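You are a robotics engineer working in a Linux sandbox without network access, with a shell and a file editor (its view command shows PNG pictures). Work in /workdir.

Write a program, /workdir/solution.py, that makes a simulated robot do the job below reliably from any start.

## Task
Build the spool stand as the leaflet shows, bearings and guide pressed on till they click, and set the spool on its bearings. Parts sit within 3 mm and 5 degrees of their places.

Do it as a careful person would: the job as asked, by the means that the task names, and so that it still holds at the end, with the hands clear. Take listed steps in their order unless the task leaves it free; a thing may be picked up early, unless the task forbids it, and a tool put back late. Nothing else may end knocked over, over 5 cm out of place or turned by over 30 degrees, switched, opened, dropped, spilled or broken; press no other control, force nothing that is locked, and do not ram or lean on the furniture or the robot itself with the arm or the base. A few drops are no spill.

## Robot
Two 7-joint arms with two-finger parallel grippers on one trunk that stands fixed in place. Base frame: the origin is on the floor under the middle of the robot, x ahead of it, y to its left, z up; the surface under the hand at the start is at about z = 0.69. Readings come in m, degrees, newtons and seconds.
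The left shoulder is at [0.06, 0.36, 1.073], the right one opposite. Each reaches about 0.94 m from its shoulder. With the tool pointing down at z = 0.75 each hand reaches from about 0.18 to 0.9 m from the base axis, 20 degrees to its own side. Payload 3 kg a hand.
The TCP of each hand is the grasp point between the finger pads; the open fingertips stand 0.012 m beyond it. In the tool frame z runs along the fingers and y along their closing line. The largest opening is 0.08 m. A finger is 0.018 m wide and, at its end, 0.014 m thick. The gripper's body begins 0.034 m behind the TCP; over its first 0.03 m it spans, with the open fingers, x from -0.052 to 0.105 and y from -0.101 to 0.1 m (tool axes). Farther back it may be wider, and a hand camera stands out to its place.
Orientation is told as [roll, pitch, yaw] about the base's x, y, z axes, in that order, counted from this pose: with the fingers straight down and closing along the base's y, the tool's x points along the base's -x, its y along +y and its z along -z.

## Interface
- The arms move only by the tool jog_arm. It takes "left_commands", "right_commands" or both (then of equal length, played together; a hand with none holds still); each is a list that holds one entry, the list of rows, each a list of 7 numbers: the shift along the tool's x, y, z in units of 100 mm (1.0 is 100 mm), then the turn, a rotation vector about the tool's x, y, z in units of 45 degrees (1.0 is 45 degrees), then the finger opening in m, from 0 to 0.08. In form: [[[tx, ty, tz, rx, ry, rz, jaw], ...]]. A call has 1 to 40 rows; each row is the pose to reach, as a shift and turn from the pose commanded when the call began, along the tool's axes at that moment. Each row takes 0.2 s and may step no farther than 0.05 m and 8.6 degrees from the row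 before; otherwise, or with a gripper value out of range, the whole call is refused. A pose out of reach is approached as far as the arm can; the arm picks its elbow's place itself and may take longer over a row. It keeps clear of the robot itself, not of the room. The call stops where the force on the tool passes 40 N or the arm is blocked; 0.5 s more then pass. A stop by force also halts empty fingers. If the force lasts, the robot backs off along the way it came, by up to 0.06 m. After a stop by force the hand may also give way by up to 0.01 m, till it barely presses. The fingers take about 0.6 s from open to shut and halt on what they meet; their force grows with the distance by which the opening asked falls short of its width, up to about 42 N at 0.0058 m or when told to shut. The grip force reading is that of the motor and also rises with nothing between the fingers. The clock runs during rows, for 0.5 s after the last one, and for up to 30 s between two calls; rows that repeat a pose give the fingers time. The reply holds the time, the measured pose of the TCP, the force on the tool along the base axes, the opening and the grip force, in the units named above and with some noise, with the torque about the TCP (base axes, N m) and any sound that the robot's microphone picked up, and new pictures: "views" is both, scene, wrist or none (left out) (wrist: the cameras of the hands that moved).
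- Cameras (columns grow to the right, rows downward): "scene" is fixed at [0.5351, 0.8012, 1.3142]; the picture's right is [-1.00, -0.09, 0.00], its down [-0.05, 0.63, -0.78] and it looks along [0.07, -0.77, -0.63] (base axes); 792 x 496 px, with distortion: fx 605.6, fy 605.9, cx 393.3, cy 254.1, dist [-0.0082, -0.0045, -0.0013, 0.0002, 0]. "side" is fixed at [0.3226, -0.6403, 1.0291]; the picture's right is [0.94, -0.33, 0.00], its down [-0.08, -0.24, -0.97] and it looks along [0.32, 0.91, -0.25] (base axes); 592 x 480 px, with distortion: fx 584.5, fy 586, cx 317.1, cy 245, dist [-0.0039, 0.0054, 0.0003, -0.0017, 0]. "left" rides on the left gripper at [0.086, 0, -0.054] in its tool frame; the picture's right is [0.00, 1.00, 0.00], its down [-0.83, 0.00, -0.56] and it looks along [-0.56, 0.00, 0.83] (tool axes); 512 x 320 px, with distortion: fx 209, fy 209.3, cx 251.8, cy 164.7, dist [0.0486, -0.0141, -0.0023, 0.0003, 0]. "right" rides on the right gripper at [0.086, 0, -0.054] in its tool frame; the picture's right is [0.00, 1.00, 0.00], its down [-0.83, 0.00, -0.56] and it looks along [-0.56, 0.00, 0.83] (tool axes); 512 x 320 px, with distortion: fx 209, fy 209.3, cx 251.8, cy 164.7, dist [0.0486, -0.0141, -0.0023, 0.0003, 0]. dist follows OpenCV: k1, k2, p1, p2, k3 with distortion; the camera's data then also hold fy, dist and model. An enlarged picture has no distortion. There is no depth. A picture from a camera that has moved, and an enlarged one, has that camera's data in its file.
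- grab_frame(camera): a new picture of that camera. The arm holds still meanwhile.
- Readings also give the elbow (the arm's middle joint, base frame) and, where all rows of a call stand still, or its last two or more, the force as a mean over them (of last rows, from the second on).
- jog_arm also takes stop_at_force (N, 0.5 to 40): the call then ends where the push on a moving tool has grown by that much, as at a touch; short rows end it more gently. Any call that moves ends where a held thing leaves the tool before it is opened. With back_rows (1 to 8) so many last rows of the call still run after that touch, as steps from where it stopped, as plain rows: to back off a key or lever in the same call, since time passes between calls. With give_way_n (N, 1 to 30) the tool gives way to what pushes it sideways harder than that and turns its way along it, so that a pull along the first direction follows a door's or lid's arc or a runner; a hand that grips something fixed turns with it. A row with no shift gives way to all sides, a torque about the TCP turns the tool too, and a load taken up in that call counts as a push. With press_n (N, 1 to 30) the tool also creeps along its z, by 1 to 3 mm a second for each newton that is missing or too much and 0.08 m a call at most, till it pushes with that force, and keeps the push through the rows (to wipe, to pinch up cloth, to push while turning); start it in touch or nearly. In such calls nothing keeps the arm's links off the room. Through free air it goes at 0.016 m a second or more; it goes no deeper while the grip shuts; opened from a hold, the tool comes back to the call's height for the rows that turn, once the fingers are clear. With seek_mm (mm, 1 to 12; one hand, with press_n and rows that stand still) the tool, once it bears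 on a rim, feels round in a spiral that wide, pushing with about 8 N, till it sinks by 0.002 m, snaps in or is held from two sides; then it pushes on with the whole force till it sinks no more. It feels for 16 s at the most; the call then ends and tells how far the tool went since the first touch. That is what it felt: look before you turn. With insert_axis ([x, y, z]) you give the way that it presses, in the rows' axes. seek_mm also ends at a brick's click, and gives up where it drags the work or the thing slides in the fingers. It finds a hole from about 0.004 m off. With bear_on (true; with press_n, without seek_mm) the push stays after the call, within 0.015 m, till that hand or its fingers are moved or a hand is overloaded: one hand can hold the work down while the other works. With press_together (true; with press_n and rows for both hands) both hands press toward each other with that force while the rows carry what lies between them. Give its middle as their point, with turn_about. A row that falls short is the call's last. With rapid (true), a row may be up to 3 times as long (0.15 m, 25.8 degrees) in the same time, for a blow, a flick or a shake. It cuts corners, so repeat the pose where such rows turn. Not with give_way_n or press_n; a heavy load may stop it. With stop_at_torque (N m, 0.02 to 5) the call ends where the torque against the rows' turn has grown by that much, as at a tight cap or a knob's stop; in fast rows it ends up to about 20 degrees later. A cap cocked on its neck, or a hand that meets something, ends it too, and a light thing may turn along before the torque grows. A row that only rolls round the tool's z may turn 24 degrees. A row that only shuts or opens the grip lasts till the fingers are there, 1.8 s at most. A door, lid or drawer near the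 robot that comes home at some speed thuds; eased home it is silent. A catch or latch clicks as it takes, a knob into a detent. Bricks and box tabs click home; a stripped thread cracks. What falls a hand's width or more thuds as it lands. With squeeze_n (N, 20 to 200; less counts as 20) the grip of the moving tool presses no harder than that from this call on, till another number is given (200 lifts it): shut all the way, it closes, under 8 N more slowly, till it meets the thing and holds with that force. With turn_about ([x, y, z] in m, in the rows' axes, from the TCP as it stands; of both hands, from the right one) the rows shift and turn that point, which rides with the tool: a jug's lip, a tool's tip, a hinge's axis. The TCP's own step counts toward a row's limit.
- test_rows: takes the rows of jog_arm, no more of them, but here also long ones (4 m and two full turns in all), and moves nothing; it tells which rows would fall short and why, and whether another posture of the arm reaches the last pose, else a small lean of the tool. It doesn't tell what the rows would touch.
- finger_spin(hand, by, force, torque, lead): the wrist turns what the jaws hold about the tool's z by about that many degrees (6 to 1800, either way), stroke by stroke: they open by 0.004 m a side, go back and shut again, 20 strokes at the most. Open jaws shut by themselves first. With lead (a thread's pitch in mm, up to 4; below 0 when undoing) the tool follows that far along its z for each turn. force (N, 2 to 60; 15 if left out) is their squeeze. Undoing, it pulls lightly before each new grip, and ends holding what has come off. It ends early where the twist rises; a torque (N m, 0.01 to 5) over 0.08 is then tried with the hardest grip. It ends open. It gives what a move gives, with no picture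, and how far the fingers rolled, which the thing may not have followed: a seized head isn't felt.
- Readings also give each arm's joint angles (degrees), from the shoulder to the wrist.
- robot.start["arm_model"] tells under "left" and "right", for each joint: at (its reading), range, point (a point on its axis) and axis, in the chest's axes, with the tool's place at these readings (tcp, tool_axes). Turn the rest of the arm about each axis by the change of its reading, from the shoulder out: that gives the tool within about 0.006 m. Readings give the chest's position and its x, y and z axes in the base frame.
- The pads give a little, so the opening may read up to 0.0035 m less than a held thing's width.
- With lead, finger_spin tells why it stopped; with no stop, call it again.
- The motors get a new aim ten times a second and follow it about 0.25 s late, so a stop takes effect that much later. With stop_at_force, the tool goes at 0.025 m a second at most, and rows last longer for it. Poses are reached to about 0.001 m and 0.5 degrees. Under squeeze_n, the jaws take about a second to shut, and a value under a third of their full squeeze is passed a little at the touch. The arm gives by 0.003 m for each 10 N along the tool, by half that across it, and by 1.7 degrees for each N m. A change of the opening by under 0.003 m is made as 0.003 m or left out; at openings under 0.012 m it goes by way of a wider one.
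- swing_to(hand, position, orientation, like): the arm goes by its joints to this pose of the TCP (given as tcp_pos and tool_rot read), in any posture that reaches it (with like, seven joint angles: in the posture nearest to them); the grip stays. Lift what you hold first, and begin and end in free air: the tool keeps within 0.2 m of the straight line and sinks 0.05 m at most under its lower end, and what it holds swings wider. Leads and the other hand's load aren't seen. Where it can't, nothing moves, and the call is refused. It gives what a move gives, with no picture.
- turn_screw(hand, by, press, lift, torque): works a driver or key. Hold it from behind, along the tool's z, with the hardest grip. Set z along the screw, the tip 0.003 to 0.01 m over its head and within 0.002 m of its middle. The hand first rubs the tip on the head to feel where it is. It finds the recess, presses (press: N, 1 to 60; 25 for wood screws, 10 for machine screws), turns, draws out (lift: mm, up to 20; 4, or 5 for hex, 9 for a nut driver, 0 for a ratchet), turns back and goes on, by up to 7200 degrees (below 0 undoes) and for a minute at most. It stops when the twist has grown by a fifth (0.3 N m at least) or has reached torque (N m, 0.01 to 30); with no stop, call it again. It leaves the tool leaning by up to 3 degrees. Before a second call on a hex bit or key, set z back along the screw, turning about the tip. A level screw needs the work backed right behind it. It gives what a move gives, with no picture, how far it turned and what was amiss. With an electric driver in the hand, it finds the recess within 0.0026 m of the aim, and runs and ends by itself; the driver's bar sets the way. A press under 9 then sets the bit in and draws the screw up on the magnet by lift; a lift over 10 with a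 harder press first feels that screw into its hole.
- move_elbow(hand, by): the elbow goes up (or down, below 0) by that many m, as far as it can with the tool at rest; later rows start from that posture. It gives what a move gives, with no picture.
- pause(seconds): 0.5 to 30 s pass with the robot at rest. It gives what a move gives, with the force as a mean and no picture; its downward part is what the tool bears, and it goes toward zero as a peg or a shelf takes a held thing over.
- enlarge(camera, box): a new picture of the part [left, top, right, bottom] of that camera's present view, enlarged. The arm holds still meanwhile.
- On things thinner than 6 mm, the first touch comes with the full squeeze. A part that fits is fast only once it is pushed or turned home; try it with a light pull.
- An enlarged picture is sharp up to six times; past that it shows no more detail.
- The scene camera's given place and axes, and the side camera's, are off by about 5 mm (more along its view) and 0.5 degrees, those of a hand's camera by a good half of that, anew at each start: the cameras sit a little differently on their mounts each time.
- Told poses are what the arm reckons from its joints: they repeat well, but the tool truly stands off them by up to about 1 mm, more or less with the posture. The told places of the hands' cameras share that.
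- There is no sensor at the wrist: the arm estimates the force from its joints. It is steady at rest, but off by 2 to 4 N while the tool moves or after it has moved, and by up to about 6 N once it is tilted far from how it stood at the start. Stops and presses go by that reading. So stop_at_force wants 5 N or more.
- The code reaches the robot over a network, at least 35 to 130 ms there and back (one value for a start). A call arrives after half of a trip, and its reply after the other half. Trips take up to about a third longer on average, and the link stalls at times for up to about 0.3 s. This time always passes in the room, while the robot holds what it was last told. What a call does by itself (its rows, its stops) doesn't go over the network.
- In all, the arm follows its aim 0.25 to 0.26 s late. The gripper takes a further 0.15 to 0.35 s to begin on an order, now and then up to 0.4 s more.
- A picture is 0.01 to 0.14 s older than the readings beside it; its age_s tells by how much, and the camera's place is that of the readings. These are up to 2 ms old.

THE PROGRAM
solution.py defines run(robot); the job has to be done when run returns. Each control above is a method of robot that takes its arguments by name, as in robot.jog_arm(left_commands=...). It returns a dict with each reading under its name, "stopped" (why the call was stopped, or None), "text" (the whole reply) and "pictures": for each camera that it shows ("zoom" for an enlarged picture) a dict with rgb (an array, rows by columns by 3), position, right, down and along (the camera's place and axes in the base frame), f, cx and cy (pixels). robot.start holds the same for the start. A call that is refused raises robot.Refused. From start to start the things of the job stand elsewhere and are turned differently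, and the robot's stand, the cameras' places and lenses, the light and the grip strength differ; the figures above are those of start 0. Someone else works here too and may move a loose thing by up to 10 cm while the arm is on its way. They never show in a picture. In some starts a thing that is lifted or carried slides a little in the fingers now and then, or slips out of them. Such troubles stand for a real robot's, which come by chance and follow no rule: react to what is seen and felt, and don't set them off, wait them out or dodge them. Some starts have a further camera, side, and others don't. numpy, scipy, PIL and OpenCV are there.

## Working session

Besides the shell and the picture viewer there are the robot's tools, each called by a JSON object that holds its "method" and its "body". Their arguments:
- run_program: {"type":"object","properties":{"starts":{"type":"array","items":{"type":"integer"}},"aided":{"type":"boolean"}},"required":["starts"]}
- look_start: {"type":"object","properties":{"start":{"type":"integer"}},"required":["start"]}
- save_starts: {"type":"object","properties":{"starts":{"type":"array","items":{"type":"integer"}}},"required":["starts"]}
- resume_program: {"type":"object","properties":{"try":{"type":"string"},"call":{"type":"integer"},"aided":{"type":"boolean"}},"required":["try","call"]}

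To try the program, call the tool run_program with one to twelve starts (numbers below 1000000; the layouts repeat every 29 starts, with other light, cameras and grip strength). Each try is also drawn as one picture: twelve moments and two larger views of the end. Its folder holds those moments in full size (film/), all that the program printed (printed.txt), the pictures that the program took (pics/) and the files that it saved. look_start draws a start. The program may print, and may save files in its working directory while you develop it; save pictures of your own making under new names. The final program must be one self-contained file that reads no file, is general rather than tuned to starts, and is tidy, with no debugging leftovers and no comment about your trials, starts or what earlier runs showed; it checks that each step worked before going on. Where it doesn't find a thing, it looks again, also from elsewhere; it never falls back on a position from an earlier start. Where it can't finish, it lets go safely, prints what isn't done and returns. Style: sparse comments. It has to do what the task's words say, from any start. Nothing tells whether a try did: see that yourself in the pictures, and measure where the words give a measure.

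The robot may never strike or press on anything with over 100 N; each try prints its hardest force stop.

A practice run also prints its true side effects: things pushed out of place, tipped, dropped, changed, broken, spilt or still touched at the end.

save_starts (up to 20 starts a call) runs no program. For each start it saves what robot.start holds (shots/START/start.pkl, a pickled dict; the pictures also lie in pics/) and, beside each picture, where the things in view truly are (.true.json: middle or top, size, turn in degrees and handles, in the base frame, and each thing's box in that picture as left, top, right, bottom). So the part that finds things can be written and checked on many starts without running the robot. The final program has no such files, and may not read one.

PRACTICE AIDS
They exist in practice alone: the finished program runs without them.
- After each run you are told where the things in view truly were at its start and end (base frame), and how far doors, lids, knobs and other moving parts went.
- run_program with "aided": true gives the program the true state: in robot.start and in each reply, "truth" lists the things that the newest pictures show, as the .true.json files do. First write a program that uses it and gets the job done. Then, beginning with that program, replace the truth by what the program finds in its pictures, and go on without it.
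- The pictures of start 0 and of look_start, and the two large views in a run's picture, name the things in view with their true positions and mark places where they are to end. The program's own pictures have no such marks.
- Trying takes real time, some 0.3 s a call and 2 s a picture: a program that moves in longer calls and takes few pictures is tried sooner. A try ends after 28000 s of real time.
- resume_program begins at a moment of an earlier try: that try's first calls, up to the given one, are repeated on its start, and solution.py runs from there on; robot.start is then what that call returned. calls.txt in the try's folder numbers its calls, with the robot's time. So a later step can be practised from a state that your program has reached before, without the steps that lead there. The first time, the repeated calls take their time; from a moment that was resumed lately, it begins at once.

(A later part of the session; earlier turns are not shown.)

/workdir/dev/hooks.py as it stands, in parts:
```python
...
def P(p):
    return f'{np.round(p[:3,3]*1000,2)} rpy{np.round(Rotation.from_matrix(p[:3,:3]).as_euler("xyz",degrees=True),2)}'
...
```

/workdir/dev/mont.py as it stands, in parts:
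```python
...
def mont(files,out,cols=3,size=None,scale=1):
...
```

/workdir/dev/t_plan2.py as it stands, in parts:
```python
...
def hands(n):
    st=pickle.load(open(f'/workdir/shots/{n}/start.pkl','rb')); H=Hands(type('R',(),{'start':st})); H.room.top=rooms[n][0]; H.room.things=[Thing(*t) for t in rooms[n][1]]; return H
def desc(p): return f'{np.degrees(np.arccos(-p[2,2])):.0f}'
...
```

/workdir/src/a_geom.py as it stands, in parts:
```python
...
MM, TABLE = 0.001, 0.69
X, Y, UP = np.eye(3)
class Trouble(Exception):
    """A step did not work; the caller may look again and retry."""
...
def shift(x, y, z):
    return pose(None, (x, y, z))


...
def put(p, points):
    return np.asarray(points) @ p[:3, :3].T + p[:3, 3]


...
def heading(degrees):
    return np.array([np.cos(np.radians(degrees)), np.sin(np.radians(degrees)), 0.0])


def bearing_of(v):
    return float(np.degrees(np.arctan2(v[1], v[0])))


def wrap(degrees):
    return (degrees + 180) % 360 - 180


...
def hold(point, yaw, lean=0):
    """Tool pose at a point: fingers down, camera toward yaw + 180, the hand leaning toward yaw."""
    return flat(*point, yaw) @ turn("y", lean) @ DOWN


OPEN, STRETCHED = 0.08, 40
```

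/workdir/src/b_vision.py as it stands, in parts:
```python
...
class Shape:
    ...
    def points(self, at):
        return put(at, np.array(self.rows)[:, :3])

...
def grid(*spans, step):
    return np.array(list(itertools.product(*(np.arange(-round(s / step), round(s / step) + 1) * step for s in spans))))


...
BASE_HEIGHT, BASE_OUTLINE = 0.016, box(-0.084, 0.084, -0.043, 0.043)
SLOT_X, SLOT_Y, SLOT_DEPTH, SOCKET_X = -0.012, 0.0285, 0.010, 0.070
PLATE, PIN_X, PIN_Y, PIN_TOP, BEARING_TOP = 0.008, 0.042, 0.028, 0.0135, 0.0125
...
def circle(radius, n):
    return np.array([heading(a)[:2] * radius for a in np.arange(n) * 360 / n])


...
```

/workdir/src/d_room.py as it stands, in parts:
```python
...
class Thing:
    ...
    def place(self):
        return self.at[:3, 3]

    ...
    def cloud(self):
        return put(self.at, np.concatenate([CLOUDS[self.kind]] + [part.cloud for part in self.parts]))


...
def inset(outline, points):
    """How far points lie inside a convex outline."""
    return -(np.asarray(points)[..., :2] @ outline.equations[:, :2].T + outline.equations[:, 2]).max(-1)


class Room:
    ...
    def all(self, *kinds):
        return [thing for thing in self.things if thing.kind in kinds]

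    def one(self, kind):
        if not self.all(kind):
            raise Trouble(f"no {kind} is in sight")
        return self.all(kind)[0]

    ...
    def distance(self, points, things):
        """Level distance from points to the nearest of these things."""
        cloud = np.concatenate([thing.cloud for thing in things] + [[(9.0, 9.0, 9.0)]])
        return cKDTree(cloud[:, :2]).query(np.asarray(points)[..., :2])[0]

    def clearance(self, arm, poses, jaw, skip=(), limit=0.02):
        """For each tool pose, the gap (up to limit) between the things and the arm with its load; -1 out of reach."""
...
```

```bash
cd /workdir; cat src/g_push.py dev/hooks.py dev/mk.sh dev/last.sh dev/lib.py; cat dev/x_frame.py
```

```text
# ---------------------------------------------------------------- pushing the base, which is too wide to grip

PUSH_GAP = 0.009


def push_holds(yaw, side):
    """Tool poses, from the base's middle on the table, with both fingertips against one of its sides."""
    ahead, holds = heading(yaw + 90 * side), []
    for lean, flip in itertools.product((0, 12, -10, 24, 33), (0, 180)):
        tool = hold((0, 0, 0), yaw + 90 * side + flip, lean)
        finger = put(tool, [(x, 0, z) for x in (-0.009, 0.009) for z in np.linspace(-0.012, 0.012, 13)])
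        lift = 0.003 - finger[:, 2].min()
        front = (finger[finger[:, 2] + lift < BASE_HEIGHT] @ ahead).max()
        holds.append(shift(*(UP * lift - ahead * (front + BASE_OUTLINE[2, side % 2]))) @ tool)
    return holds


def plan_push(room, arm, goals):
    """The first of the fewest straight pushes that take the base to one of the goals.

    Returns the tool's poses behind the base, at it and at the end, and the opening."""
    base = room.one("base")
    yaw, start = bearing_of(base.at[:3, 0]), np.r_[base.place[:2], TABLE]
    outline, goals = base.cloud[::3, :2] - start[:2], cKDTree(goals)
    others = cKDTree(np.concatenate([t.cloud[:, :2] for t in room.things if t is not base]))
    least = min(0.01, others.query(start[:2] + outline)[0].min() - MM)
    sides = []
    for side in range(4):
        holds, jaw, back = push_holds(yaw, side), (0.05, OPEN)[side % 2], shift(*heading(yaw + 90 * side) * -PUSH_GAP)
        sides.append((side, holds, jaw, back))

    def pushes_from(place):
        for side, holds, jaw, back in sides:
            entries = [shift(*place + UP * h) @ back @ tool for tool in holds for h in (0, 0.03, 0.06)]
            clear = room.clearance(arm, entries, jaw, [base]).reshape(-1, 3).min(1) > 0.006
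            usable = [tool for tool, ok in zip(holds, clear) if ok]
            for skew in (0, -13, 13) if usable else ():
                ray = place + np.outer(np.arange(1, 36) * 0.01, heading(yaw + 90 * side + skew))
                free = (others.query(ray[:, None, :2] + outline)[0].min(1) > least) & (inset(room.top, ray) > 0.07)
                ray = ray[np.logical_and.accumulate(free)]
                if len(ray):
                    gaps = room.clearance(arm, [shift(*end) @ tool for tool in usable for end in ray], jaw, [base])
                    for tool, clear in zip(usable, gaps.reshape(len(usable), -1) > 0.005):
                        for end in ray[np.logical_and.accumulate(clear)]:
                            yield end, (shift(*place) @ back @ tool, shift(*place) @ tool, shift(*end) @ tool, jaw)

    frontier, visited = [(start, None)], [start]
    for _ in range(7):
        reached = [(end, first or push) for place, first in frontier for end, push in pushes_from(place)]
        reached.sort(key=lambda r: max(goals.query(r[0])[0], 0.007))
        if reached and goals.query(reached[0][0])[0] < 0.0071:
            return reached[0][1]
        frontier = []
        for end, first in reached:
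            if len(frontier) < 6 and np.linalg.norm(np.array(visited) - end, axis=1).min() > 0.018:
                frontier.append((end, first))
                visited.append(end)
    raise Trouble("there is no way to push the base within reach")


# ---- development hooks
import pickle, time as _time
np.set_printoptions(precision=2, suppress=True, linewidth=200)
_log = open('log.txt', 'w'); _n = [0]; _calls=[0]
def log(*a):
    print(f'[{_calls[0]}]', *a, file=_log); _log.flush()
def P(p):
    return f'{np.round(p[:3,3]*1000,2)} rpy{np.round(Rotation.from_matrix(p[:3,:3]).as_euler("xyz",degrees=True),2)}'
_fit = fit
def fit(picture, shape, guess, slack, reach, *a, **k):
    pictures = [picture]
    at, share = _fit(picture, shape, guess, slack, reach, *a, **k)
    _n[0] += 1
    for j, p in enumerate(pictures):
        im = p.rgb[:, :, ::-1].clip(0, 255).astype(np.uint8).copy()
        pt = shape.seen_from(put(inv(at), p.camera[:3, 3]))[0]
        for u in p.project(put(at, pt)):
            if abs(u).max() < 5000: cv2.circle(im, tuple(np.round(u).astype(int)), 1, (0, 255, 0), -1)
        cv2.putText(im, f'{share:.2f}', (440, 15), 0, 0.5, (0, 255, 255))
        cv2.imwrite(f'fit{_n[0]:03d}_{j}.jpg', im)
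    d = untwist(inv(guess) @ at)
    log(f'fit{_n[0]}', shape.colour, f'share {share:.2f}', P(at), 'moved', d[:3] * 1000, np.degrees(d[3:]))
    pickle.dump(([dict(vars(p), rgb=p.rgb.clip(0,255).astype(np.uint8)) for p in pictures], guess, slack, reach, at), open(f'fit{_n[0]:03d}.pkl', 'wb'))
    return at, share
class Spy:
    def __init__(s, robot): s.robot, s.start, s.Refused = robot, robot.start, robot.Refused; s.truth = list(robot.start.get('truth', []))
    def __getattr__(s, name):
        def call(**k):
            r = getattr(s.robot, name)(**k); _calls[0] += 1
            if r.get('truth'): s.truth = r['truth']
            if name not in ('enlarge', 'grab_frame', 'test_rows'):
                h = k.get('hand') or ('left' if 'left_commands' in k else 'right')
                extra = [l for l in r['text'].split('\n') if not l.startswith(('time', 'left_', 'right_', 'chest','stops so far')) and 'joints allow' not in l]
                log('   ', name[:3], h[0], f"t={r['time']}", np.array(r[h + '_tcp_pos']) * 1000, np.array(r[h + '_tool_rot']), 'F', np.array(r[h + '_ft_force']), 'w', r[h + '_gripper_width'],
                    {a: b for a, b in k.items() if 'commands' not in a} or '', ' | '.join(extra).replace('the force on the tool changed by as much as was asked; the commanded pose now lies on the row\'s line, as far along as the tool got','touch')[:300])
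            return r
        return call
def truth(robot, name):
    return [t for t in robot.start['truth'] if name in t['name']]
def tframe(t):
    return flat(*t['centre'][:2], 0.694, t['yaw']) @ shift(0, -0.025, 0)
def tool(point, yaw, lean=0):
    return flat(*point, yaw) @ turn('y', lean) @ DOWN
def snap(arm, name, points=None, margin=0.01):
    p = arm.photo(points, margin); cv2.imwrite(name + '.png', p.rgb[:, :, ::-1].clip(0, 255).astype(np.uint8)); return p
def settle(arm, target, tol=0.15 * MM):
    for _ in range(5):
        e = target[:3, 3] - arm.pose[:3, 3]
        if np.linalg.norm(e) < tol: break
        arm.move(shift(*e) @ arm.aim)
def resumed(robot, n):
    robot = Spy(robot); s = pickle.load(open(f'/workdir/shots/{n}/start.pkl', 'rb'))
    robot.start = {**s, **{k: v for k, v in robot.start.items() if k != 'pictures'}}
    return robot
#!/bin/bash
# usage: dev/mk.sh [extra files]  -> solution.py
cd /workdir; cat src/[a-y]_*.py "$@" > solution.py; python3 -c "import ast;ast.parse(open('/workdir/solution.py').read())"
#!/bin/bash
cd /workdir; d=$(ls -dt runs/* | head -1); echo $d; sed 's/  */ /g' $d/log.txt | cut -c1-${1:-230}
import sys,pickle,glob,os
sys.path.insert(0,'/workdir/dev')
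exec(''.join(open(f).read() for f in sorted(glob.glob('/workdir/src/[a-y]_*.py'))))
from mont import mont
np.set_printoptions(precision=2,suppress=True,linewidth=170)
def loadfit(path):
    ps,guess,slack,reach,at=pickle.load(open(path,'rb')); out=[]
    for d in ps:
        p=Picture.__new__(Picture); p.__dict__.update(d); p.rgb=d['rgb'].astype(np.float32); out.append(p)
    return out,guess,slack,reach,at
def P(p): return f'{np.round(p[:3,3]*1000,2)} rpy{np.round(Rotation.from_matrix(p[:3,:3]).as_euler("xyz",degrees=True),2)}'
def overlay(p,pts,col=(0,255,0),im=None):
    im=p.rgb[:,:,::-1].clip(0,255).astype(np.uint8).copy() if im is None else im
    for u in p.project(pts):
        if abs(u).max()<5000: cv2.circle(im,tuple(np.round(u).astype(int)),1,col,-1)
    return im
def loadsurvey(path):
    ps,T,rd=pickle.load(open(path,'rb')); out=[]
    for d in ps:
        p=Picture.__new__(Picture); p.__dict__.update(d); p.rgb=d['rgb'].astype(np.float32); out.append(p)
    return out,list({(t['name'],tuple(t['centre'])):t for t in T}.values()),rd

def axes(x,z,pos): return pose(np.stack([x,np.cross(z,x),z],1).astype(float),pos)
def run(robot):
    robot=Spy(robot); readings=dict(robot.start)
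    L,R=Arm(robot,'left',readings),Arm(robot,'right',readings)
    R.move(hold((0.5,-0.2,1.0),0,15)); R.calibrate()
    R.move(flat(0.45,-0.42,1.0,-20)@DOWN)
    L.move(flat(0.56,0.25,0.95,0)@turn('y',15)@DOWN); L.calibrate(); log(P(L.mount))
    F=tframe(truth(robot,'frame')[0]); bs=truth(robot,'bearing')
    for k,side in enumerate((1,-1)):
        b=bs[k]; B=flat(*b['centre'][:2],0.709,0)
        L.jaw=0.045
        g=tool(B[:3,3]+UP*0.006,90)
        L.move(*L.route(raised(g,0.02),0.76),rest=2)
        p=L.photo(BEARING.points(B),0.012)
        off=grid(0.008,0.008,0,step=0.7*MM); sc=contrast(p,BEARING,B,off)
        B,s=fit([p],BEARING,B@shift(*off[sc.argmax()]),(0.002,0.002,0.002,0,0,0),0.0015)
        g=tool(B[:3,3]+UP*0.0045,90)
        L.move(g); L.grip(0.0); H=inv(L.pose)@B
        L.move(raised(L.aim,0.03),step=0.01)
        pin=put(F,(side*PIN_X,PIN_Y,PIN_TOP))
        t=tool(pin+UP*0.0115,90)
        L.move(*L.route(raised(t,0.008),0.76),rest=2)
        p=L.photo(BEARING.points(L.pose@H),0.012)
        Bh,s=fit([p],BEARING,p.hand@H,(0.002,0.002,0.002,3,3,0),0.002); H=inv(p.hand)@Bh; log('in hand',P(H))
        p=L.photo(FRAME.points(F))
        F,s=fit([p],FRAME,F,(0.003,0.003,0.002,0.5,0.5,2),0.004)
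        pin=put(F,(side*PIN_X,PIN_Y,PIN_TOP))
        t=shift(*(pin+UP*0.007-Bh[:3,3]))@p.hand; log('target',P(t))
        L.move(raised(t,0.002),step=0.003)
        L.move(raised(t,-0.008),step=0.001,stop_at_force=8); snap(L,f'a{k}',pin,0.03)
        L.grip(0.034); L.move(raised(L.aim,0.015)); L.grip(0.009)
        Bp=F@shift(side*PIN_X,PIN_Y,BEARING_TOP+0.005)
        t=tool(Bp[:3,3]+UP*0.012,90)
        L.move(raised(t,0.003)); snap(L,f'b{k}',pin,0.03)
        L.move(raised(t,-0.02),step=0.001,stop_at_force=33);snap(L,f'c{k}',pin,0.03)
        L.move(raised(L.aim,0.02)); L.grip(0.04)
        Bp=F@shift(side*PIN_X,PIN_Y,BEARING_TOP)
        p=L.photo(FRAME.points(F)); F,s=fit([p],FRAME,F,(0.003,0.003,0.002,0.5,0.5,2),0.004)
        Bp=F@shift(side*PIN_X,PIN_Y,BEARING_TOP)
        p=L.photo(BEARING.points(Bp),0.012); Bp,s=fit([p],BEARING,Bp,(0.002,0.002,0.003,0,0,0),0.003); log('on frame',P(inv(F)@Bp))
    X,Y,Z=np.eye(3); s=1
    EDGE=axes(-s*X,-Z,(0,0.010,0.0095)); END=axes(Y,-s*X,(s*0.05,0.004,0)); FACE=axes(-s*X,-Y,(0,0.024,0))
    L.jaw=0.036
    L.move(*L.route(raised(F@EDGE,0.03),0.76),rest=2)
    F,_=fit([L.photo(FRAME.points(F))],FRAME,F,(0.003,0.003,0.002,0.5,0.5,2),0.004)
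    L.move(F@EDGE); L.grip(0); H=inv(L.pose)@F
    M=hold((0.58,0.24,0.82),260,-45)
    L.move(*L.route(M,0.82),rest=2)
    p=L.photo(FRAME.points(L.pose@H)); F1,_=fit([p],FRAME,p.hand@H,(0.003,0.003,0.002,3,3,3),0.004); log('in hand',P(inv(F1)@p.hand))
    R.jaw=0.03
    R.move(*R.route(F1@END@shift(0,0,-0.06),0.95),rest=2); snap(R,'d0')
    R.move(F1@END,step=0.015); snap(L,'d1'); snap(R,'d2'); R.grip(0); HR=inv(R.pose)@F1
    L.grip(0.036); L.move(L.aim@shift(0,0,-0.09))
    F2=M@inv(FACE)
    R.move(F2@inv(HR)); L.jaw=0.03
    L.move(M@shift(0,0,-0.035),rest=2)
    p=L.photo(FRAME.points(F2)); F2,_=fit([p],FRAME,F2,(0.002,0.002,0.002,2,2,2),0.004)
    L.move(F2@FACE,step=0.015); L.grip(0); H=inv(L.pose)@F2
    R.grip(0.03); R.move(R.aim@shift(0,0,-0.08)); R.move(*R.route(hold((0.45,-0.42,1.0),-20),0.95))
    p=L.photo(FRAME.points(L.pose@H)); F2,_=fit([p],FRAME,p.hand@H,(0.002,0.002,0.002,2,2,2),0.003); log('in hand',P(inv(F2)@p.hand))
    pickle.dump((L.mount,R.mount,H),open('state.pkl','wb'))
```

```bash
cd /workdir; cat dev/x_ins.py dev/x_drag.py dev/x_survey.py dev/t_plan2.py dev/t_survey.py; ls runs | tail -20
```

```text
def run(robot):
    robot=resumed(robot,0); readings=dict(robot.start)
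    L,R=Arm(robot,'left',readings),Arm(robot,'right',readings)
    L.mount,R.mount,H=pickle.load(open('/workdir/runs/011_start0/state.pkl','rb')); L.jaw=0; H0=H
    B=flat(0.7047,0.129,0.706,-111); SEAT=facing(X,-Y,(SLOT_X,SLOT_Y,0))
    L.move(*L.route(raised(B@SEAT@inv(H),0.015),0.82),rest=2)
    e,r=-1,-1; V=np.array([e*0.06,0,r*0.004])
    for dx,dy,dz,dyaw in((0,0,0,0),(1,1,0,0),(-1,-1,0,0),(1,-1,1,0.7),(-1,1,-1,-0.7),(0,0,0,0)):
        p=L.photo(FRAME.points(L.pose@H)); F,_=fit(p,FRAME,p.hand@H,(0.002,0.002,0.001,1,1,2),0.003); H=inv(p.hand)@F; log('in hand',P(inv(H)))
        p=L.photo(BASE.points(B)); B,_=fit(p,BASE,flat(*B[:3,3],bearing_of(B[:3,0])),(0.003,0.003,0.002,0.5,0.5,2),0.004)
        S=B@shift(dx*MM,dy*MM,dz*MM)@SEAT@turn('y',dyaw)
        def at(du,dw,y,roll,pitch): return S@shift(*V+np.array([e*du,y,r*dw])*MM)@turn('x',r*roll)@turn('z',-e*pitch)@shift(*-V)@inv(H)
        L.move(at(-2.5,-2.5,5,12,4)); log('off',dx,dy,dz,dyaw)
        L.move(at(-2.5,-2.5,-1.2,12,4),step=0.0015,touching=True,rest=0)
        L.move(at(1.3,1.2,-2.2,12,4),step=0.001,touching=True,rest=0)
        L.move(*[at(1.3,1.2,-2.2-2.3*k/6,12-2*k,4) for k in range(1,7)],touching=True,rest=0)
        L.move(*[at(1.3,1.0,-4.5-1.5*k/6,0,4-k/1.5) for k in range(1,7)],touching=True,rest=0); log('MID',P(inv(B@SEAT)@L.pose@H))
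        L.move(at(1.0,0.8,-18,0,0),step=0.001,stop_at_force=10); log('END',P(inv(B@SEAT)@L.pose@H))
        L.move(raised(L.aim,at(0,0,15,0,0)[2,3]-L.pose[2,3]),step=0.003,rest=2)

def run(robot):
    robot=Spy(robot); H=Hands(robot); L,R=H.left,H.right
    R.move(REST['right'])
    def base():
        r=robot.enlarge(camera='scene',box=[100,100,600,480]); t=[t for t in r['truth'] if 'base' in t['name']][0]; log('BASE',t['centre'],t['yaw']); return flat(*t['centre'][:2],0.706,t['yaw'])
    for k,(side,lean,skew,dist,dy,off) in enumerate(((-1,30,45,0.05,0,0),(1,20,-45,0.05,0,0),(-1,42,-70,0.06,0,0),(1,30,80,0.06,0,0),(-1,30,0,0.04,30,0.002),(1,22,0,0.04,-30,-0.002),(-1,16,-30,0.04,0,0))):
        B=base(); L.jaw=0.08
        g=B@hold((SLOT_X,side*SLOT_Y+off,0),90*side,lean)@shift(0.009,0,-0.012)
        try:
            L.move(*L.route(raised(g,0.006),0.77),rest=2)
            L.move(raised(g,-0.008),step=0.001,stop_at_force=6); log('dip',(g[2,3]-L.pose[2,3])*1000)
            t=L.aim
            B2=B@flat(*heading(90*side+skew)*dist,dy); log('WANT',P(B2))
            L.move(*[between(B,B2,j/6)@inv(B)@t for j in range(1,7)],step=0.004,touching=True,rest=1,stop_at_force=15)
        except Trouble as e: log(e)
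        L.move(raised(L.aim,0.025))
    base()

def run(robot):
    robot=Spy(robot); readings=dict(robot.start); T=list(robot.start['truth']); out=[]
    L,R=Arm(robot,'left',readings),Arm(robot,'right',readings)
    for a,y in((L,0.24),(R,-0.12)):
        a.move(hold((0.56,y,1.04),0,15),rest=2)
        try: a.calibrate()
        except Trouble as e: print(e)
        d=a.mount; log('mount',(d[:3,3]-CAMERA[:3,3])*1000,np.degrees(untwist(inv(CAMERA)@d)[3:]))
    for a,y in((L,0.24),(R,-0.12)):
        a.move(hold((0.52,y,1.06),0),rest=2)
        p=a.photo(); T+=robot.truth; out.append(dict(vars(p),rgb=p.rgb.astype(np.uint8)))
    pickle.dump((out,T,dict(readings,pictures=None)),open('survey.pkl','wb'))
from lib import *
import time
rooms=pickle.load(open('rooms.pkl','rb'))
def hands(n):
    st=pickle.load(open(f'/workdir/shots/{n}/start.pkl','rb')); H=Hands(type('R',(),{'start':st})); H.room.top=rooms[n][0]; H.room.things=[Thing(*t) for t in rooms[n][1]]; return H
def desc(p): return f'{np.degrees(np.arccos(-p[2,2])):.0f}'
if __name__=='__main__':
  for n in map(int,sys.argv[1:]):
    H=hands(n); room=H.room; L=H.left; out=[]
    def tryb(name,poses,jaw,skip):
        try: p=poses[H.best(L,poses,jaw,skip)]; out.append(f'{name}{desc(p)}/{room.clearance(L,[p],jaw,skip)[0]*1000:.0f}/{L.solve(p)[2][0]:.0f}')
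        except Trouble: out.append(name+' NONE')
    for f in room.all('frame'):
        tryb('f',[f.at@g for s in(-1,1) for g in round_grasps((s*PIN_X,PIN_Y,0.0095),0.0085)],0.028,[f]); room.things.remove(f)
    spots=grid(0.3,0.5,0,step=0.01)+(0.7,0.3,TABLE); spots=spots[(inset(room.top,spots)>0.1)&(np.linalg.norm((spots-L.shoulder)[:,:2],axis=1)<0.69)]
    goals=spots[(room.distance(spots,room.all('spool','leaflet','guide'))>0.17)&(room.distance(spots,room.all('board'))>0.13)]
    base=room.one('base'); t0=time.time(); out.append('|')
    try:
        for k in range(8):
            if np.linalg.norm((goals-base.place)[:,:2],axis=1).min()<0.015: break
            a,b,c,jaw=plan_push(room,L,goals); base.at=shift(*(c-b)[:3,3])@base.at; out.append(f'{np.linalg.norm((c-b)[:3,3])*100:.0f}@{desc(b)}')
    except Trouble: out.append('NOPUSH')
    out.append(f'{time.time()-t0:.0f}s {base.place[:2]} |')
    for b in room.all('bearing'):
        tryb('b',[b.at@g for g in round_grasps((0,0,-0.0035),0.008)],0.04,[b,room.one('board')]); room.things.remove(b)
    g=room.one('guide'); tryb('g',[g.at@hold((0,0,0.06),y,l) for y in(90,-90) for l in range(-20,46,5)],0.034,[g]); room.things.remove(g)
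    s=room.one('spool'); tryb('s',[s.at@turn('y',l*0.5)@hold((0,0,0.054),0,l*0.5)@f for f in(np.eye(4),FLIP) for l in range(-70,71,5)],0.075,[s])
    print(n,*out)
from lib import *
import json,time
def startpics(n):
    st=pickle.load(open(f'/workdir/shots/{n}/start.pkl','rb')); out=[]
    for h in('left','right'):
        r=dict(st['pictures'][h]); K=np.array([[r['f'],0,r['cx']],[0,r.get('fy',r['f']),r['cy']],[0,0,1]]); K2=K.copy(); K2[1,1]=r['f']
        r['rgb']=cv2.undistort(r['rgb'],K,np.array(r['dist']),None,K2)
        a=Arm(type('R',(),{'start':st}),h,st); p=Picture(r,a.pose,CAMERA); p=Picture(r,a.pose,CAMERA,white_point(p)); p.hide_fingers(0.08); out.append(p)
    return out
def truths(n):
    T={}
    for f in glob.glob(f'/workdir/shots/{n}/pics/*.true.json'):
        for t in json.load(open(f))['things']: T[t['name'],tuple(t['centre'])]=t
    return list(T.values())
def get(n):
    if n<29: return startpics(n),truths(n)
    ps,T,_=loadsurvey(sorted(glob.glob(f'/workdir/runs/*_start{n}/survey.pkl'))[-1])
    for p in ps: p.rgb=(p.rgb/white_point(p)).astype(np.float32)
    return ps,T
def ortho(pics,things,hull=None):
    g=np.stack(np.meshgrid(np.arange(0.8,-0.45,-0.003),np.arange(1.1,0.38,-0.003)),-1)[...,::-1]; g=np.concatenate([g,0*g[...,:1]+0.69],-1)
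    a,b=[p.sample(p.project(g)) for p in pics]; im=np.where((g[...,1]>0.05)[...,None],a,b)[:,:,::-1].clip(0,255).astype(np.uint8).copy()
    px=lambda P_:np.stack([(0.8-P_[:,1])/0.003,(1.1-P_[:,0])/0.003],1).round().astype(np.int32)
    for t in things:
        c=t.cloud
        if t.kind=='leaflet': c=c[c[:,2]<0.7]
        cv2.polylines(im,[cv2.convexHull(px(c))],True,(0,0,255) if t.kind=='leaflet' else (0,255,0),1)
    if hull is not None: cv2.polylines(im,[px(hull.points[hull.vertices])],True,(255,0,255),1)
    return im
if __name__=='__main__':
    ims=[]; LF={}
    for n in map(int,sys.argv[1:]):
        pics,T=get(n); t0=time.time(); S=Survey(pics); hull=S.top; th=S.spool(); t1=time.time(); th+=S.leaflet(); th+=S.base(); th+=S.frames(2); b=S.board(); th+=b; th+=S.guide(bearing_of(b[0].at[:3,0]) if b else -90)
        out=[]
        for k in('spool','base','frame','board','guide'):
            for t in T:
                if k in t['name'] and 'cradle' not in t['name']:
                    c=[x for x in th if x.kind==k]
                    if not c: out.append(k+' MISSING'); continue
                    cen=lambda x:put(x.at,(0,0.025,0) if k=='frame' else (0,0,0))
                    x=min(c,key=lambda x:np.linalg.norm(cen(x)[:2]-t['centre'][:2])); e=np.linalg.norm(cen(x)[:2]-t['centre'][:2])*1000; dy=wrap(bearing_of(x.at[:3,0])-t['yaw'])
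                    if e>8 or abs(dy)>3: out.append(f'{k} {e:.0f} {dy:.0f}')
        lf=[x for x in th if x.kind=='leaflet']; LF[n]=[x.at for x in lf]
        print(n,f'{time.time()-t0:.1f}',out,end=' | ')
        ims.append(ortho(pics,th,hull))
    mont(ims[:12],'/workdir/pics/a.png',4)
    if len(LF)>20: pickle.dump(LF,open('/workdir/dev/leaflets.pkl','wb'))
011_start0
012_start0
013_start0
014_start25
015_start25
016_start0
017_start29
017_start30
017_start31
017_start32
017_start33
017_start34
017_start35
017_start36
017_start37
017_start38
017_start39
017_start40
018_start0
019_start0
```

View /workdir/start0/pics/000_scene.png

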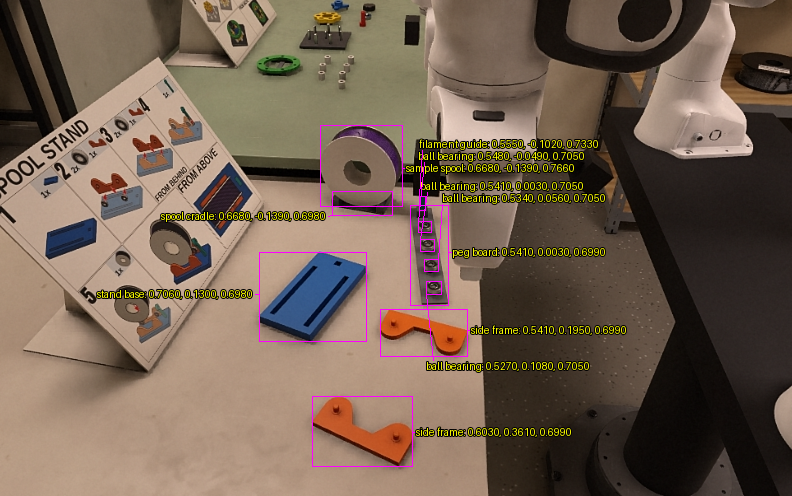

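```bash
cd /workdir/dev; ls ../runs/019_start0 ../runs/018_start0 | head -60; cat ../runs/019_start0/printed.txt | head; cat > plot_rooms.py <<'E'
from t_plan2 import *
COL={'base':(200,80,0),'frame':(0,120,255),'bearing':(60,60,60),'board':(170,170,170),'guide':(160,160,0),'spool':(160,0,160),'cradle':(90,90,90),'leaflet':(0,0,200)}
def draw(room,label='',s=0.0035,extra=()):
    im=np.full((int(0.8/s),int(1.3/s),3),255,np.uint8)
    px=lambda P_:np.stack([(0.85-P_[:,1])/s,(1.15-P_[:,0])/s],1).round().astype(np.int32)
    h=room.top; cv2.polylines(im,[px(h.points[h.vertices])],True,(200,200,200),1)
    for y,c in((0.36,(0,180,0)),(-0.36,(0,180,180))):
        for r in(0.69,0.785): cv2.circle(im,tuple(px(np.array([[0.06,y]]))[0]),int(r/s),c,1)
    for t in sorted(room.things,key=lambda t:t.kind!='board'):
        c=t.cloud
        if t.kind=='leaflet': cv2.polylines(im,[cv2.convexHull(px(c))],True,COL[t.kind],1); continue
        cv2.fillConvexPoly(im,cv2.convexHull(px(c)),COL[t.kind])
        if t.kind=='base': cv2.circle(im,tuple(px(put(t.at,[[0.07,0,0]]))[0]),2,(255,255,255),-1)
        if t.kind=='frame':
            for x in(-1,1): cv2.circle(im,tuple(px(put(t.at,[[x*PIN_X,PIN_Y,0]]))[0]),1,(0,0,0),-1)
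    for p in extra: cv2.circle(im,tuple(px(np.array([p]))[0]),1,(0,0,255),-1)
    cv2.putText(im,str(label),(3,15),0,0.5,(0,0,0)); return im
if __name__=='__main__':
    mont([draw(hands(n).room,n) for n in range(29)],'/workdir/pics/a.png',5)
E
python3 plot_rooms.py; cat mont.py
```

```text
../runs/018_start0:
calls.txt
film
film.png
hook.png
log.txt
pics
printed.txt
solution.py

../runs/019_start0:
calls.txt
film
film.png
log.txt
pics
printed.txt
solution.py
Traceback (most recent call last):
  File "solution.py", line 1014, in run
    L.move(raised(L.aim,0.025))
    ~~~~~~^^^^^^^^^^^^^^^^^^^^^
  File "solution.py", line 461, in move
    return self.follow(path + path[-1:] * rest, **options)
import cv2,numpy as np,sys
def mont(files,out,cols=3,size=None,scale=1):
    ims=[]
    for f in files:
        im=cv2.imread(f) if isinstance(f,str) else f
        if size: im=cv2.resize(im,size)
        if scale!=1: im=cv2.resize(im,None,fx=scale,fy=scale,interpolation=cv2.INTER_AREA if scale<1 else cv2.INTER_CUBIC)
        im=im.copy()
        if isinstance(f,str): cv2.putText(im,f.split('/')[-1][:-4],(4,16),0,0.55,(0,255,255),1)
        ims.append(im)
    H=max(i.shape[0] for i in ims);W=max(i.shape[1] for i in ims)
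    rows=(len(ims)+cols-1)//cols
    M=np.zeros((rows*H,cols*W,3),np.uint8)
    for k,i in enumerate(ims): M[k//cols*H:k//cols*H+i.shape[0],k%cols*W:k%cols*W+i.shape[1]]=i
    cv2.imwrite(out,M)
if __name__=='__main__':
    mont(sys.argv[4:],sys.argv[1],int(sys.argv[2]),scale=float(sys.argv[3]))
```

View /workdir/pics/a.png

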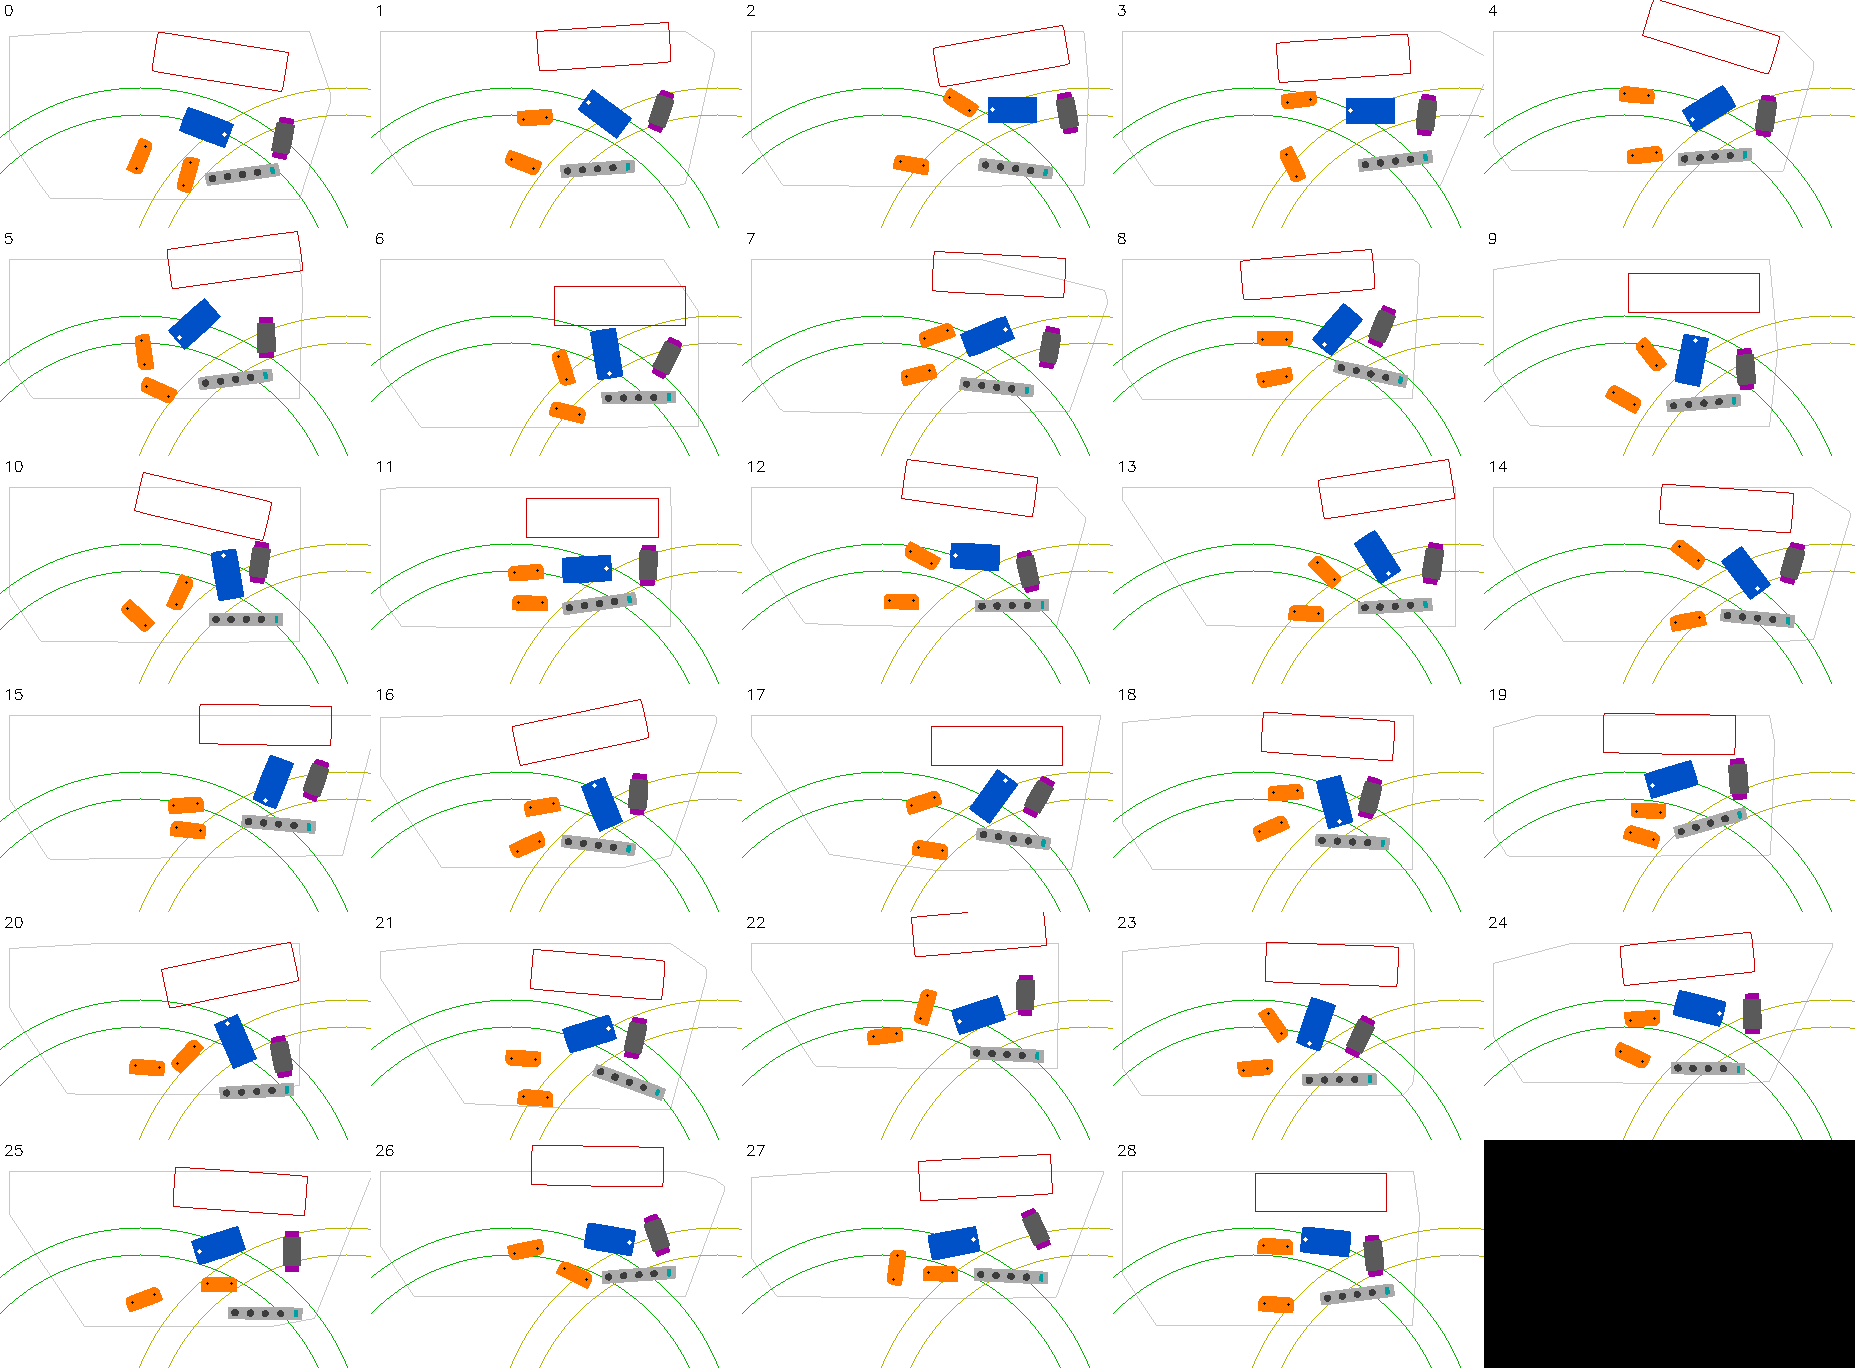

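```bash
cd /workdir; cat > src/g_push.py <<'E'


# ---------------------------------------------------------------- sliding the base, which is too wide to grip

def base_holds():
    """Ways to slide the base, in its axes: tool poses, their opening, the way to them, and the directions."""
    holds = []
    for side in range(4):
        ahead, tools = heading(90 * side), []
        for lean, flip in itertools.product((0, 12, -10, 24, 33), (0, 180)):
            tool = hold((0, 0, -BASE_HEIGHT), 90 * side + flip, lean)
            finger = put(tool, [(x, 0, z) for x in (-0.009, 0.009) for z in np.linspace(-0.012, 0.012, 13)])
            lift = 0.003 - BASE_HEIGHT - finger[:, 2].min()
            front = (finger[finger[:, 2] + lift < 0] @ ahead).max()
            tools.append(shift(*(UP * lift - ahead * (front + BASE_OUTLINE[2, side % 2]))) @ tool)
        holds.append((tools, (0.05, OPEN)[side % 2], -0.009 * ahead, [90 * side + skew for skew in (0, -13, 13)]))
    for side, (jaw, along) in itertools.product((-1, 1), SLOT_GRIPS):
        tools = [hold((SLOT_X + along, side * SLOT_Y, 0), 90 * side, lean) @ shift(0.009, 0, -0.012) for lean in (30, 22, 42)]
        holds.append((tools, jaw, np.zeros(3), [90 * side + skew for skew in SLOT_SKEWS]))
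    return holds


SLOT_GRIPS, SLOT_SKEWS = ((OPEN, 0),), (0, -22, 22, -45, 45)


def plan_slide(room, arms, goals):
    """The first of the fewest straight slides that take the base to one of the goals.

    Returns the arm, its tool pose in the base's axes, the opening, the way in and the shift."""
    base = room.one("base")
    start, goals = base.level, cKDTree(goals[:, :2])
    outline = base.cloud[::3, :2]
    others = cKDTree(np.concatenate([t.cloud[:, :2] for t in room.things if t is not base]))
    least = min(0.01, others.query(outline)[0].min() - MM)

    def slides_from(offset):
        at = shift(*offset) @ start
        for arm, (tools, jaw, back, directions) in itertools.product(arms, base_holds()):
            entries = [at @ shift(*back + UP * h) @ tool for tool in tools for h in (0, 0.03, 0.06)]
            clear = room.clearance(arm, entries, jaw, [base]).reshape(-1, 3).min(1) > 0.006
            usable = [tool for tool, ok in zip(tools, clear) if ok]
            for direction in directions if usable else ():
                ray = offset + np.outer(np.arange(1, 36) * 0.01, start[:3, :3] @ heading(direction))
                free = (others.query(ray[:, None, :2] + outline)[0].min(1) > least) & (inset(room.top, base.place + ray) > 0.07)
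                ray = ray[np.logical_and.accumulate(free)]
                if len(ray):
                    gaps = room.clearance(arm, [shift(*end) @ start @ tool for tool in usable for end in ray], jaw, [base])
                    for tool, clear in zip(usable, gaps.reshape(len(usable), -1) > 0.005):
                        for end in ray[np.logical_and.accumulate(clear)]:
                            yield end, (arm, tool, jaw, back, end - offset)

    def left_over(offset):
        return max(goals.query((base.place + offset)[:2])[0], 0.007)

    frontier, visited = [(np.zeros(3), None)], [np.zeros(3)]
    for _ in range(7):
        reached = [(end, first or slide) for offset, first in frontier for end, slide in slides_from(offset)]
        reached.sort(key=lambda r: left_over(r[0]))
        if reached and left_over(reached[0][0]) < 0.0071:
            return reached[0][1]
        frontier = []
        for end, first in reached:
            if len(frontier) < 6 and np.linalg.norm(np.array(visited) - end, axis=1).min() > 0.018:
                frontier.append((end, first))
                visited.append(end)
    raise Trouble("there is no way to slide the base within reach")
E
cat > dev/t_slide.py <<'E'
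from t_plan2 import *
import t_plan2,lib
mode=sys.argv[1]
if 'k' in mode: lib.SLOT_SKEWS=(0,-22,22,-45,45,-68,68,-90,90)
if 'g' in mode: lib.SLOT_GRIPS=((0.08,0),(0.04,0.02),(0.04,-0.02))
for n in map(int,sys.argv[2:]):
    H=hands(n); room=H.room; L=H.left; out=[]
    for f in room.all('frame'): room.things.remove(f)
    spots=grid(0.3,0.5,0,step=0.01)+(0.7,0.3,TABLE); spots=spots[(inset(room.top,spots)>0.1)&(np.linalg.norm((spots-L.shoulder)[:,:2],axis=1)<0.69)]
    goals=spots[(room.distance(spots,room.all('spool','leaflet','guide'))>0.17)&(room.distance(spots,room.all('board'))>0.13)]
    base=room.one('base'); t0=time.time()
    try:
        for k in range(8):
            if np.linalg.norm((goals-base.place)[:,:2],axis=1).min()<0.015: break
            a,tool,jaw,back,d=plan_slide(room,[L,H.right] if 'r' in mode else [L],goals); base.at=shift(*d)@base.at
            out.append(f'{a.name[0]}{"P" if back.any() else "S"}{np.linalg.norm(d)*100:.0f}@{desc(tool)}/{bearing_of(base.at[:3,:3].T@d):.0f}')
    except Trouble: out.append('NOPUSH')
    print(n,*out,f'{time.time()-t0:.0f}s {base.place[:2]}',flush=True)
E
cd dev; (python3 t_slide.py l $(seq 0 14) > /tmp/a.txt &  python3 t_slide.py l $(seq 15 28) > /tmp/b.txt; wait); cat /tmp/a.txt /tmp/b.txt
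```

```text
0 0s [0.71 0.13]
1 lS17@42/45 1s [0.73 0.2 ]
2 lS16@30/45 lP12@0/0 5s [0.65 0.14]
3 lS14@30/45 lP5@0/0 4s [0.67 0.1 ]
4 lP15@12/-77 lS16@30/45 lP10@0/-0 16s [0.67 0.29]
5 lS9@30/45 lP12@0/-13 6s [0.67 0.28]
6 lP29@0/-90 0s [0.67 0.31]
7 lS6@30/-135 lP22@33/180 4s [0.63 0.22]
8 NOPUSH 1s [0.8  0.07]
9 lP12@0/103 1s [0.68 0.24]
10 lS11@30/90 1s [0.72 0.16]
11 lP32@10/180 1s [0.74 0.42]
12 lS16@30/45 0s [0.69 0.15]
13 lS23@42/-90 0s [0.67 0.12]
14 lS31@42/-135 lP7@24/-0 3s [0.73 0.2 ]
15 NOPUSH 0s [ 0.81 -0.1 ]
16 lS35@30/68 lP3@0/90 5s [0.72 0.42]
17 NOPUSH 0s [ 0.76 -0.03]
18 lS18@30/-112 lP3@10/-0 5s [0.73 0.25]
19 lS12@30/45 lP6@0/-0 5s [0.69 0.31]
20 lP6@0/90 0s [0.67 0.08]
21 lS6@30/-135 lP8@10/180 3s [0.65 0.19]
22 lP4@12/-77 lS11@30/45 lP8@10/-13 8s [0.72 0.17]
23 lS24@30/-68 1s [0.75 0.38]
24 lS16@42/-135 lP4@0/-167 6s [0.73 0.27]
25 lS8@30/45 1s [0.71 0.12]
26 lS7@30/-135 lP28@12/-167 3s [0.75 0.35]
27 lS10@30/-135 0s [0.71 0.17]
28 lS14@30/45 1s [0.71 0.22]
```

```bash
cd /workdir/dev; (for m in r k; do echo $m; python3 t_slide.py $m 8 15 17; done > /tmp/a.txt &  for m in g kg rkg; do echo $m; python3 t_slide.py $m 8 15 17; done > /tmp/b.txt; wait); cat /tmp/a.txt /tmp/b.txt
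```

```text
r
8 NOPUSH 1s [0.8  0.07]
15 NOPUSH 0s [ 0.81 -0.1 ]
17 NOPUSH 1s [ 0.76 -0.03]
k
8 NOPUSH 0s [0.8  0.07]
15 NOPUSH 0s [ 0.81 -0.1 ]
17 NOPUSH 0s [ 0.76 -0.03]
g
8 NOPUSH 1s [0.8  0.07]
15 NOPUSH 0s [ 0.81 -0.1 ]
17 NOPUSH 0s [ 0.76 -0.03]
kg
8 NOPUSH 1s [0.8  0.07]
15 NOPUSH 0s [ 0.81 -0.1 ]
17 NOPUSH 0s [ 0.76 -0.03]
rkg
8 NOPUSH 1s [0.8  0.07]
15 NOPUSH 1s [ 0.81 -0.1 ]
17 rP2@33/-90 lS8@22/112 lS25@22/135 12s [0.73 0.28]
```

```bash
cd /workdir/dev; cat > t_x.py <<'E'
from plot_rooms import *
ims=[]
for n in (8,15,17):
    H=hands(n); room=H.room
    for f in room.all('frame'): room.things.remove(f)
    base=room.one('base'); print(n,P(base.at), P(room.one('spool').at), P(room.one('leaflet').at))
    for tools,jaw,back,dirs in base_holds():
        for arm in (H.left,H.right):
            g=room.clearance(arm,[base.at@shift(*back+UP*h)@t for t in tools for h in(0,.03,.06)],jaw,[base]).reshape(-1,3).min(1)
            print(arm.name[0],'P' if back.any() else 'S',int(wrap(dirs[0]+bearing_of(base.at[:3,0]))),np.round(g*1000).astype(int).clip(-9))
    ims.append(draw(room,n,0.002)[50:350,200:600])
mont(ims,'/workdir/pics/a.png',3)
E
python3 t_x.py
```

```text
8 [796.  66. 706.] rpy[  0.   0. 139.] [807. -90. 766.] rpy[  0.   0. -22.] [920. 164. 690.] rpy[-0. 27.  5.]
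l P 139 [-9 -9 -9 -9 -9 -9 -9 -9 -9 -9]
r P 139 [-9 -9 -9 -9 -9 -9 -9 -9 -9 -9]
l P -131 [-9 -9 -9 -9 -9 -9 -9 -9 -9 -9]
r P -131 [-9 -9 -9 -9 -9 -9 -9 -9 -9 -9]
l P -41 [20 20 20 -9 20 20 20 20 -9 20]
r P -41 [-9 -9 -9 -9 -9 -9 -9 -9 -9 -9]
l P 49 [ 0  0 -9  0  0  5 -9  0 -9  0]
r P 49 [-9 -9 -9  0  0 -9 -9 -9 -9  0]
l S 49 [-9 -9 -9]
r S 49 [-9 -9 -9]
l S -131 [-3  0 -9]
r S -131 [-9 -9 -9]
15 [ 809. -104.  706.] rpy[  0.   0. 159.] [ 815. -254.  766.] rpy[  0.   0. -19.] [940. -76. 690.] rpy[ 0. 27. -1.]
l P 159 [-9 -9 -9 -9 -9 -9 -9 -9 -9 -9]
r P 159 [-9 -9 -9 -9 -9 -9 -9 -9 -9 -9]
l P -111 [-9 -9 -9 -9 -9 -9 -9 -9 -9 -9]
r P -111 [-9 -9 -9 -9 -9 -9 -9 -9 20 -9]
l P -21 [ 8  8 -9  8  8 -9 -9  8 -9  4]
r P -21 [ 8  8  7  8  8  7  8  8 -9  4]
l P 69 [-9 -9 -9 -9 -9 -9 -9 -9 -9 -9]
r P 69 [ 0 -9  0 -9 -9 -9 -9 -9 -9 -9]
l S 69 [-9 -9 -9]
r S 69 [-9 -9 -9]
l S -111 [-9 -9 -9]
r S -111 [-9 -3 -9]
17 [758. -29. 706.] rpy[  0.   0. -36.] [ 757. -187.  766.] rpy[  0.   0. -29.] [868. -40. 690.] rpy[ 0. 27.  0.]
l P -36 [ 1  1  3  1  1  2 -9 -9 -9  1]
r P -36 [1 1 3 1 1 2 5 2 5 1]
l P 54 [-9 -9 -9 -9 -9 -9 -9 -9 -9 -9]
r P 54 [ 0 -9  0 -9 -1  9 -9 -9 -9 -9]
l P 144 [-9 -9 -9 -9 -9 -9 -9 -9 -9 -9]
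r P 144 [-9 -9 -9 -9 -9 -9 -9 -9 -9 -9]
l P -126 [-9 -9 -9 -9 -9 -9 -9 -9 -9 -9]
r P -126 [-9 -9 -9 -9 -9 -9 -9 -9 19 -9]
l S -126 [-9 12 -9]
r S -126 [ 0 -9 -8]
l S 54 [-9 -9 -9]
r S 54 [-9 -9 -9]
```

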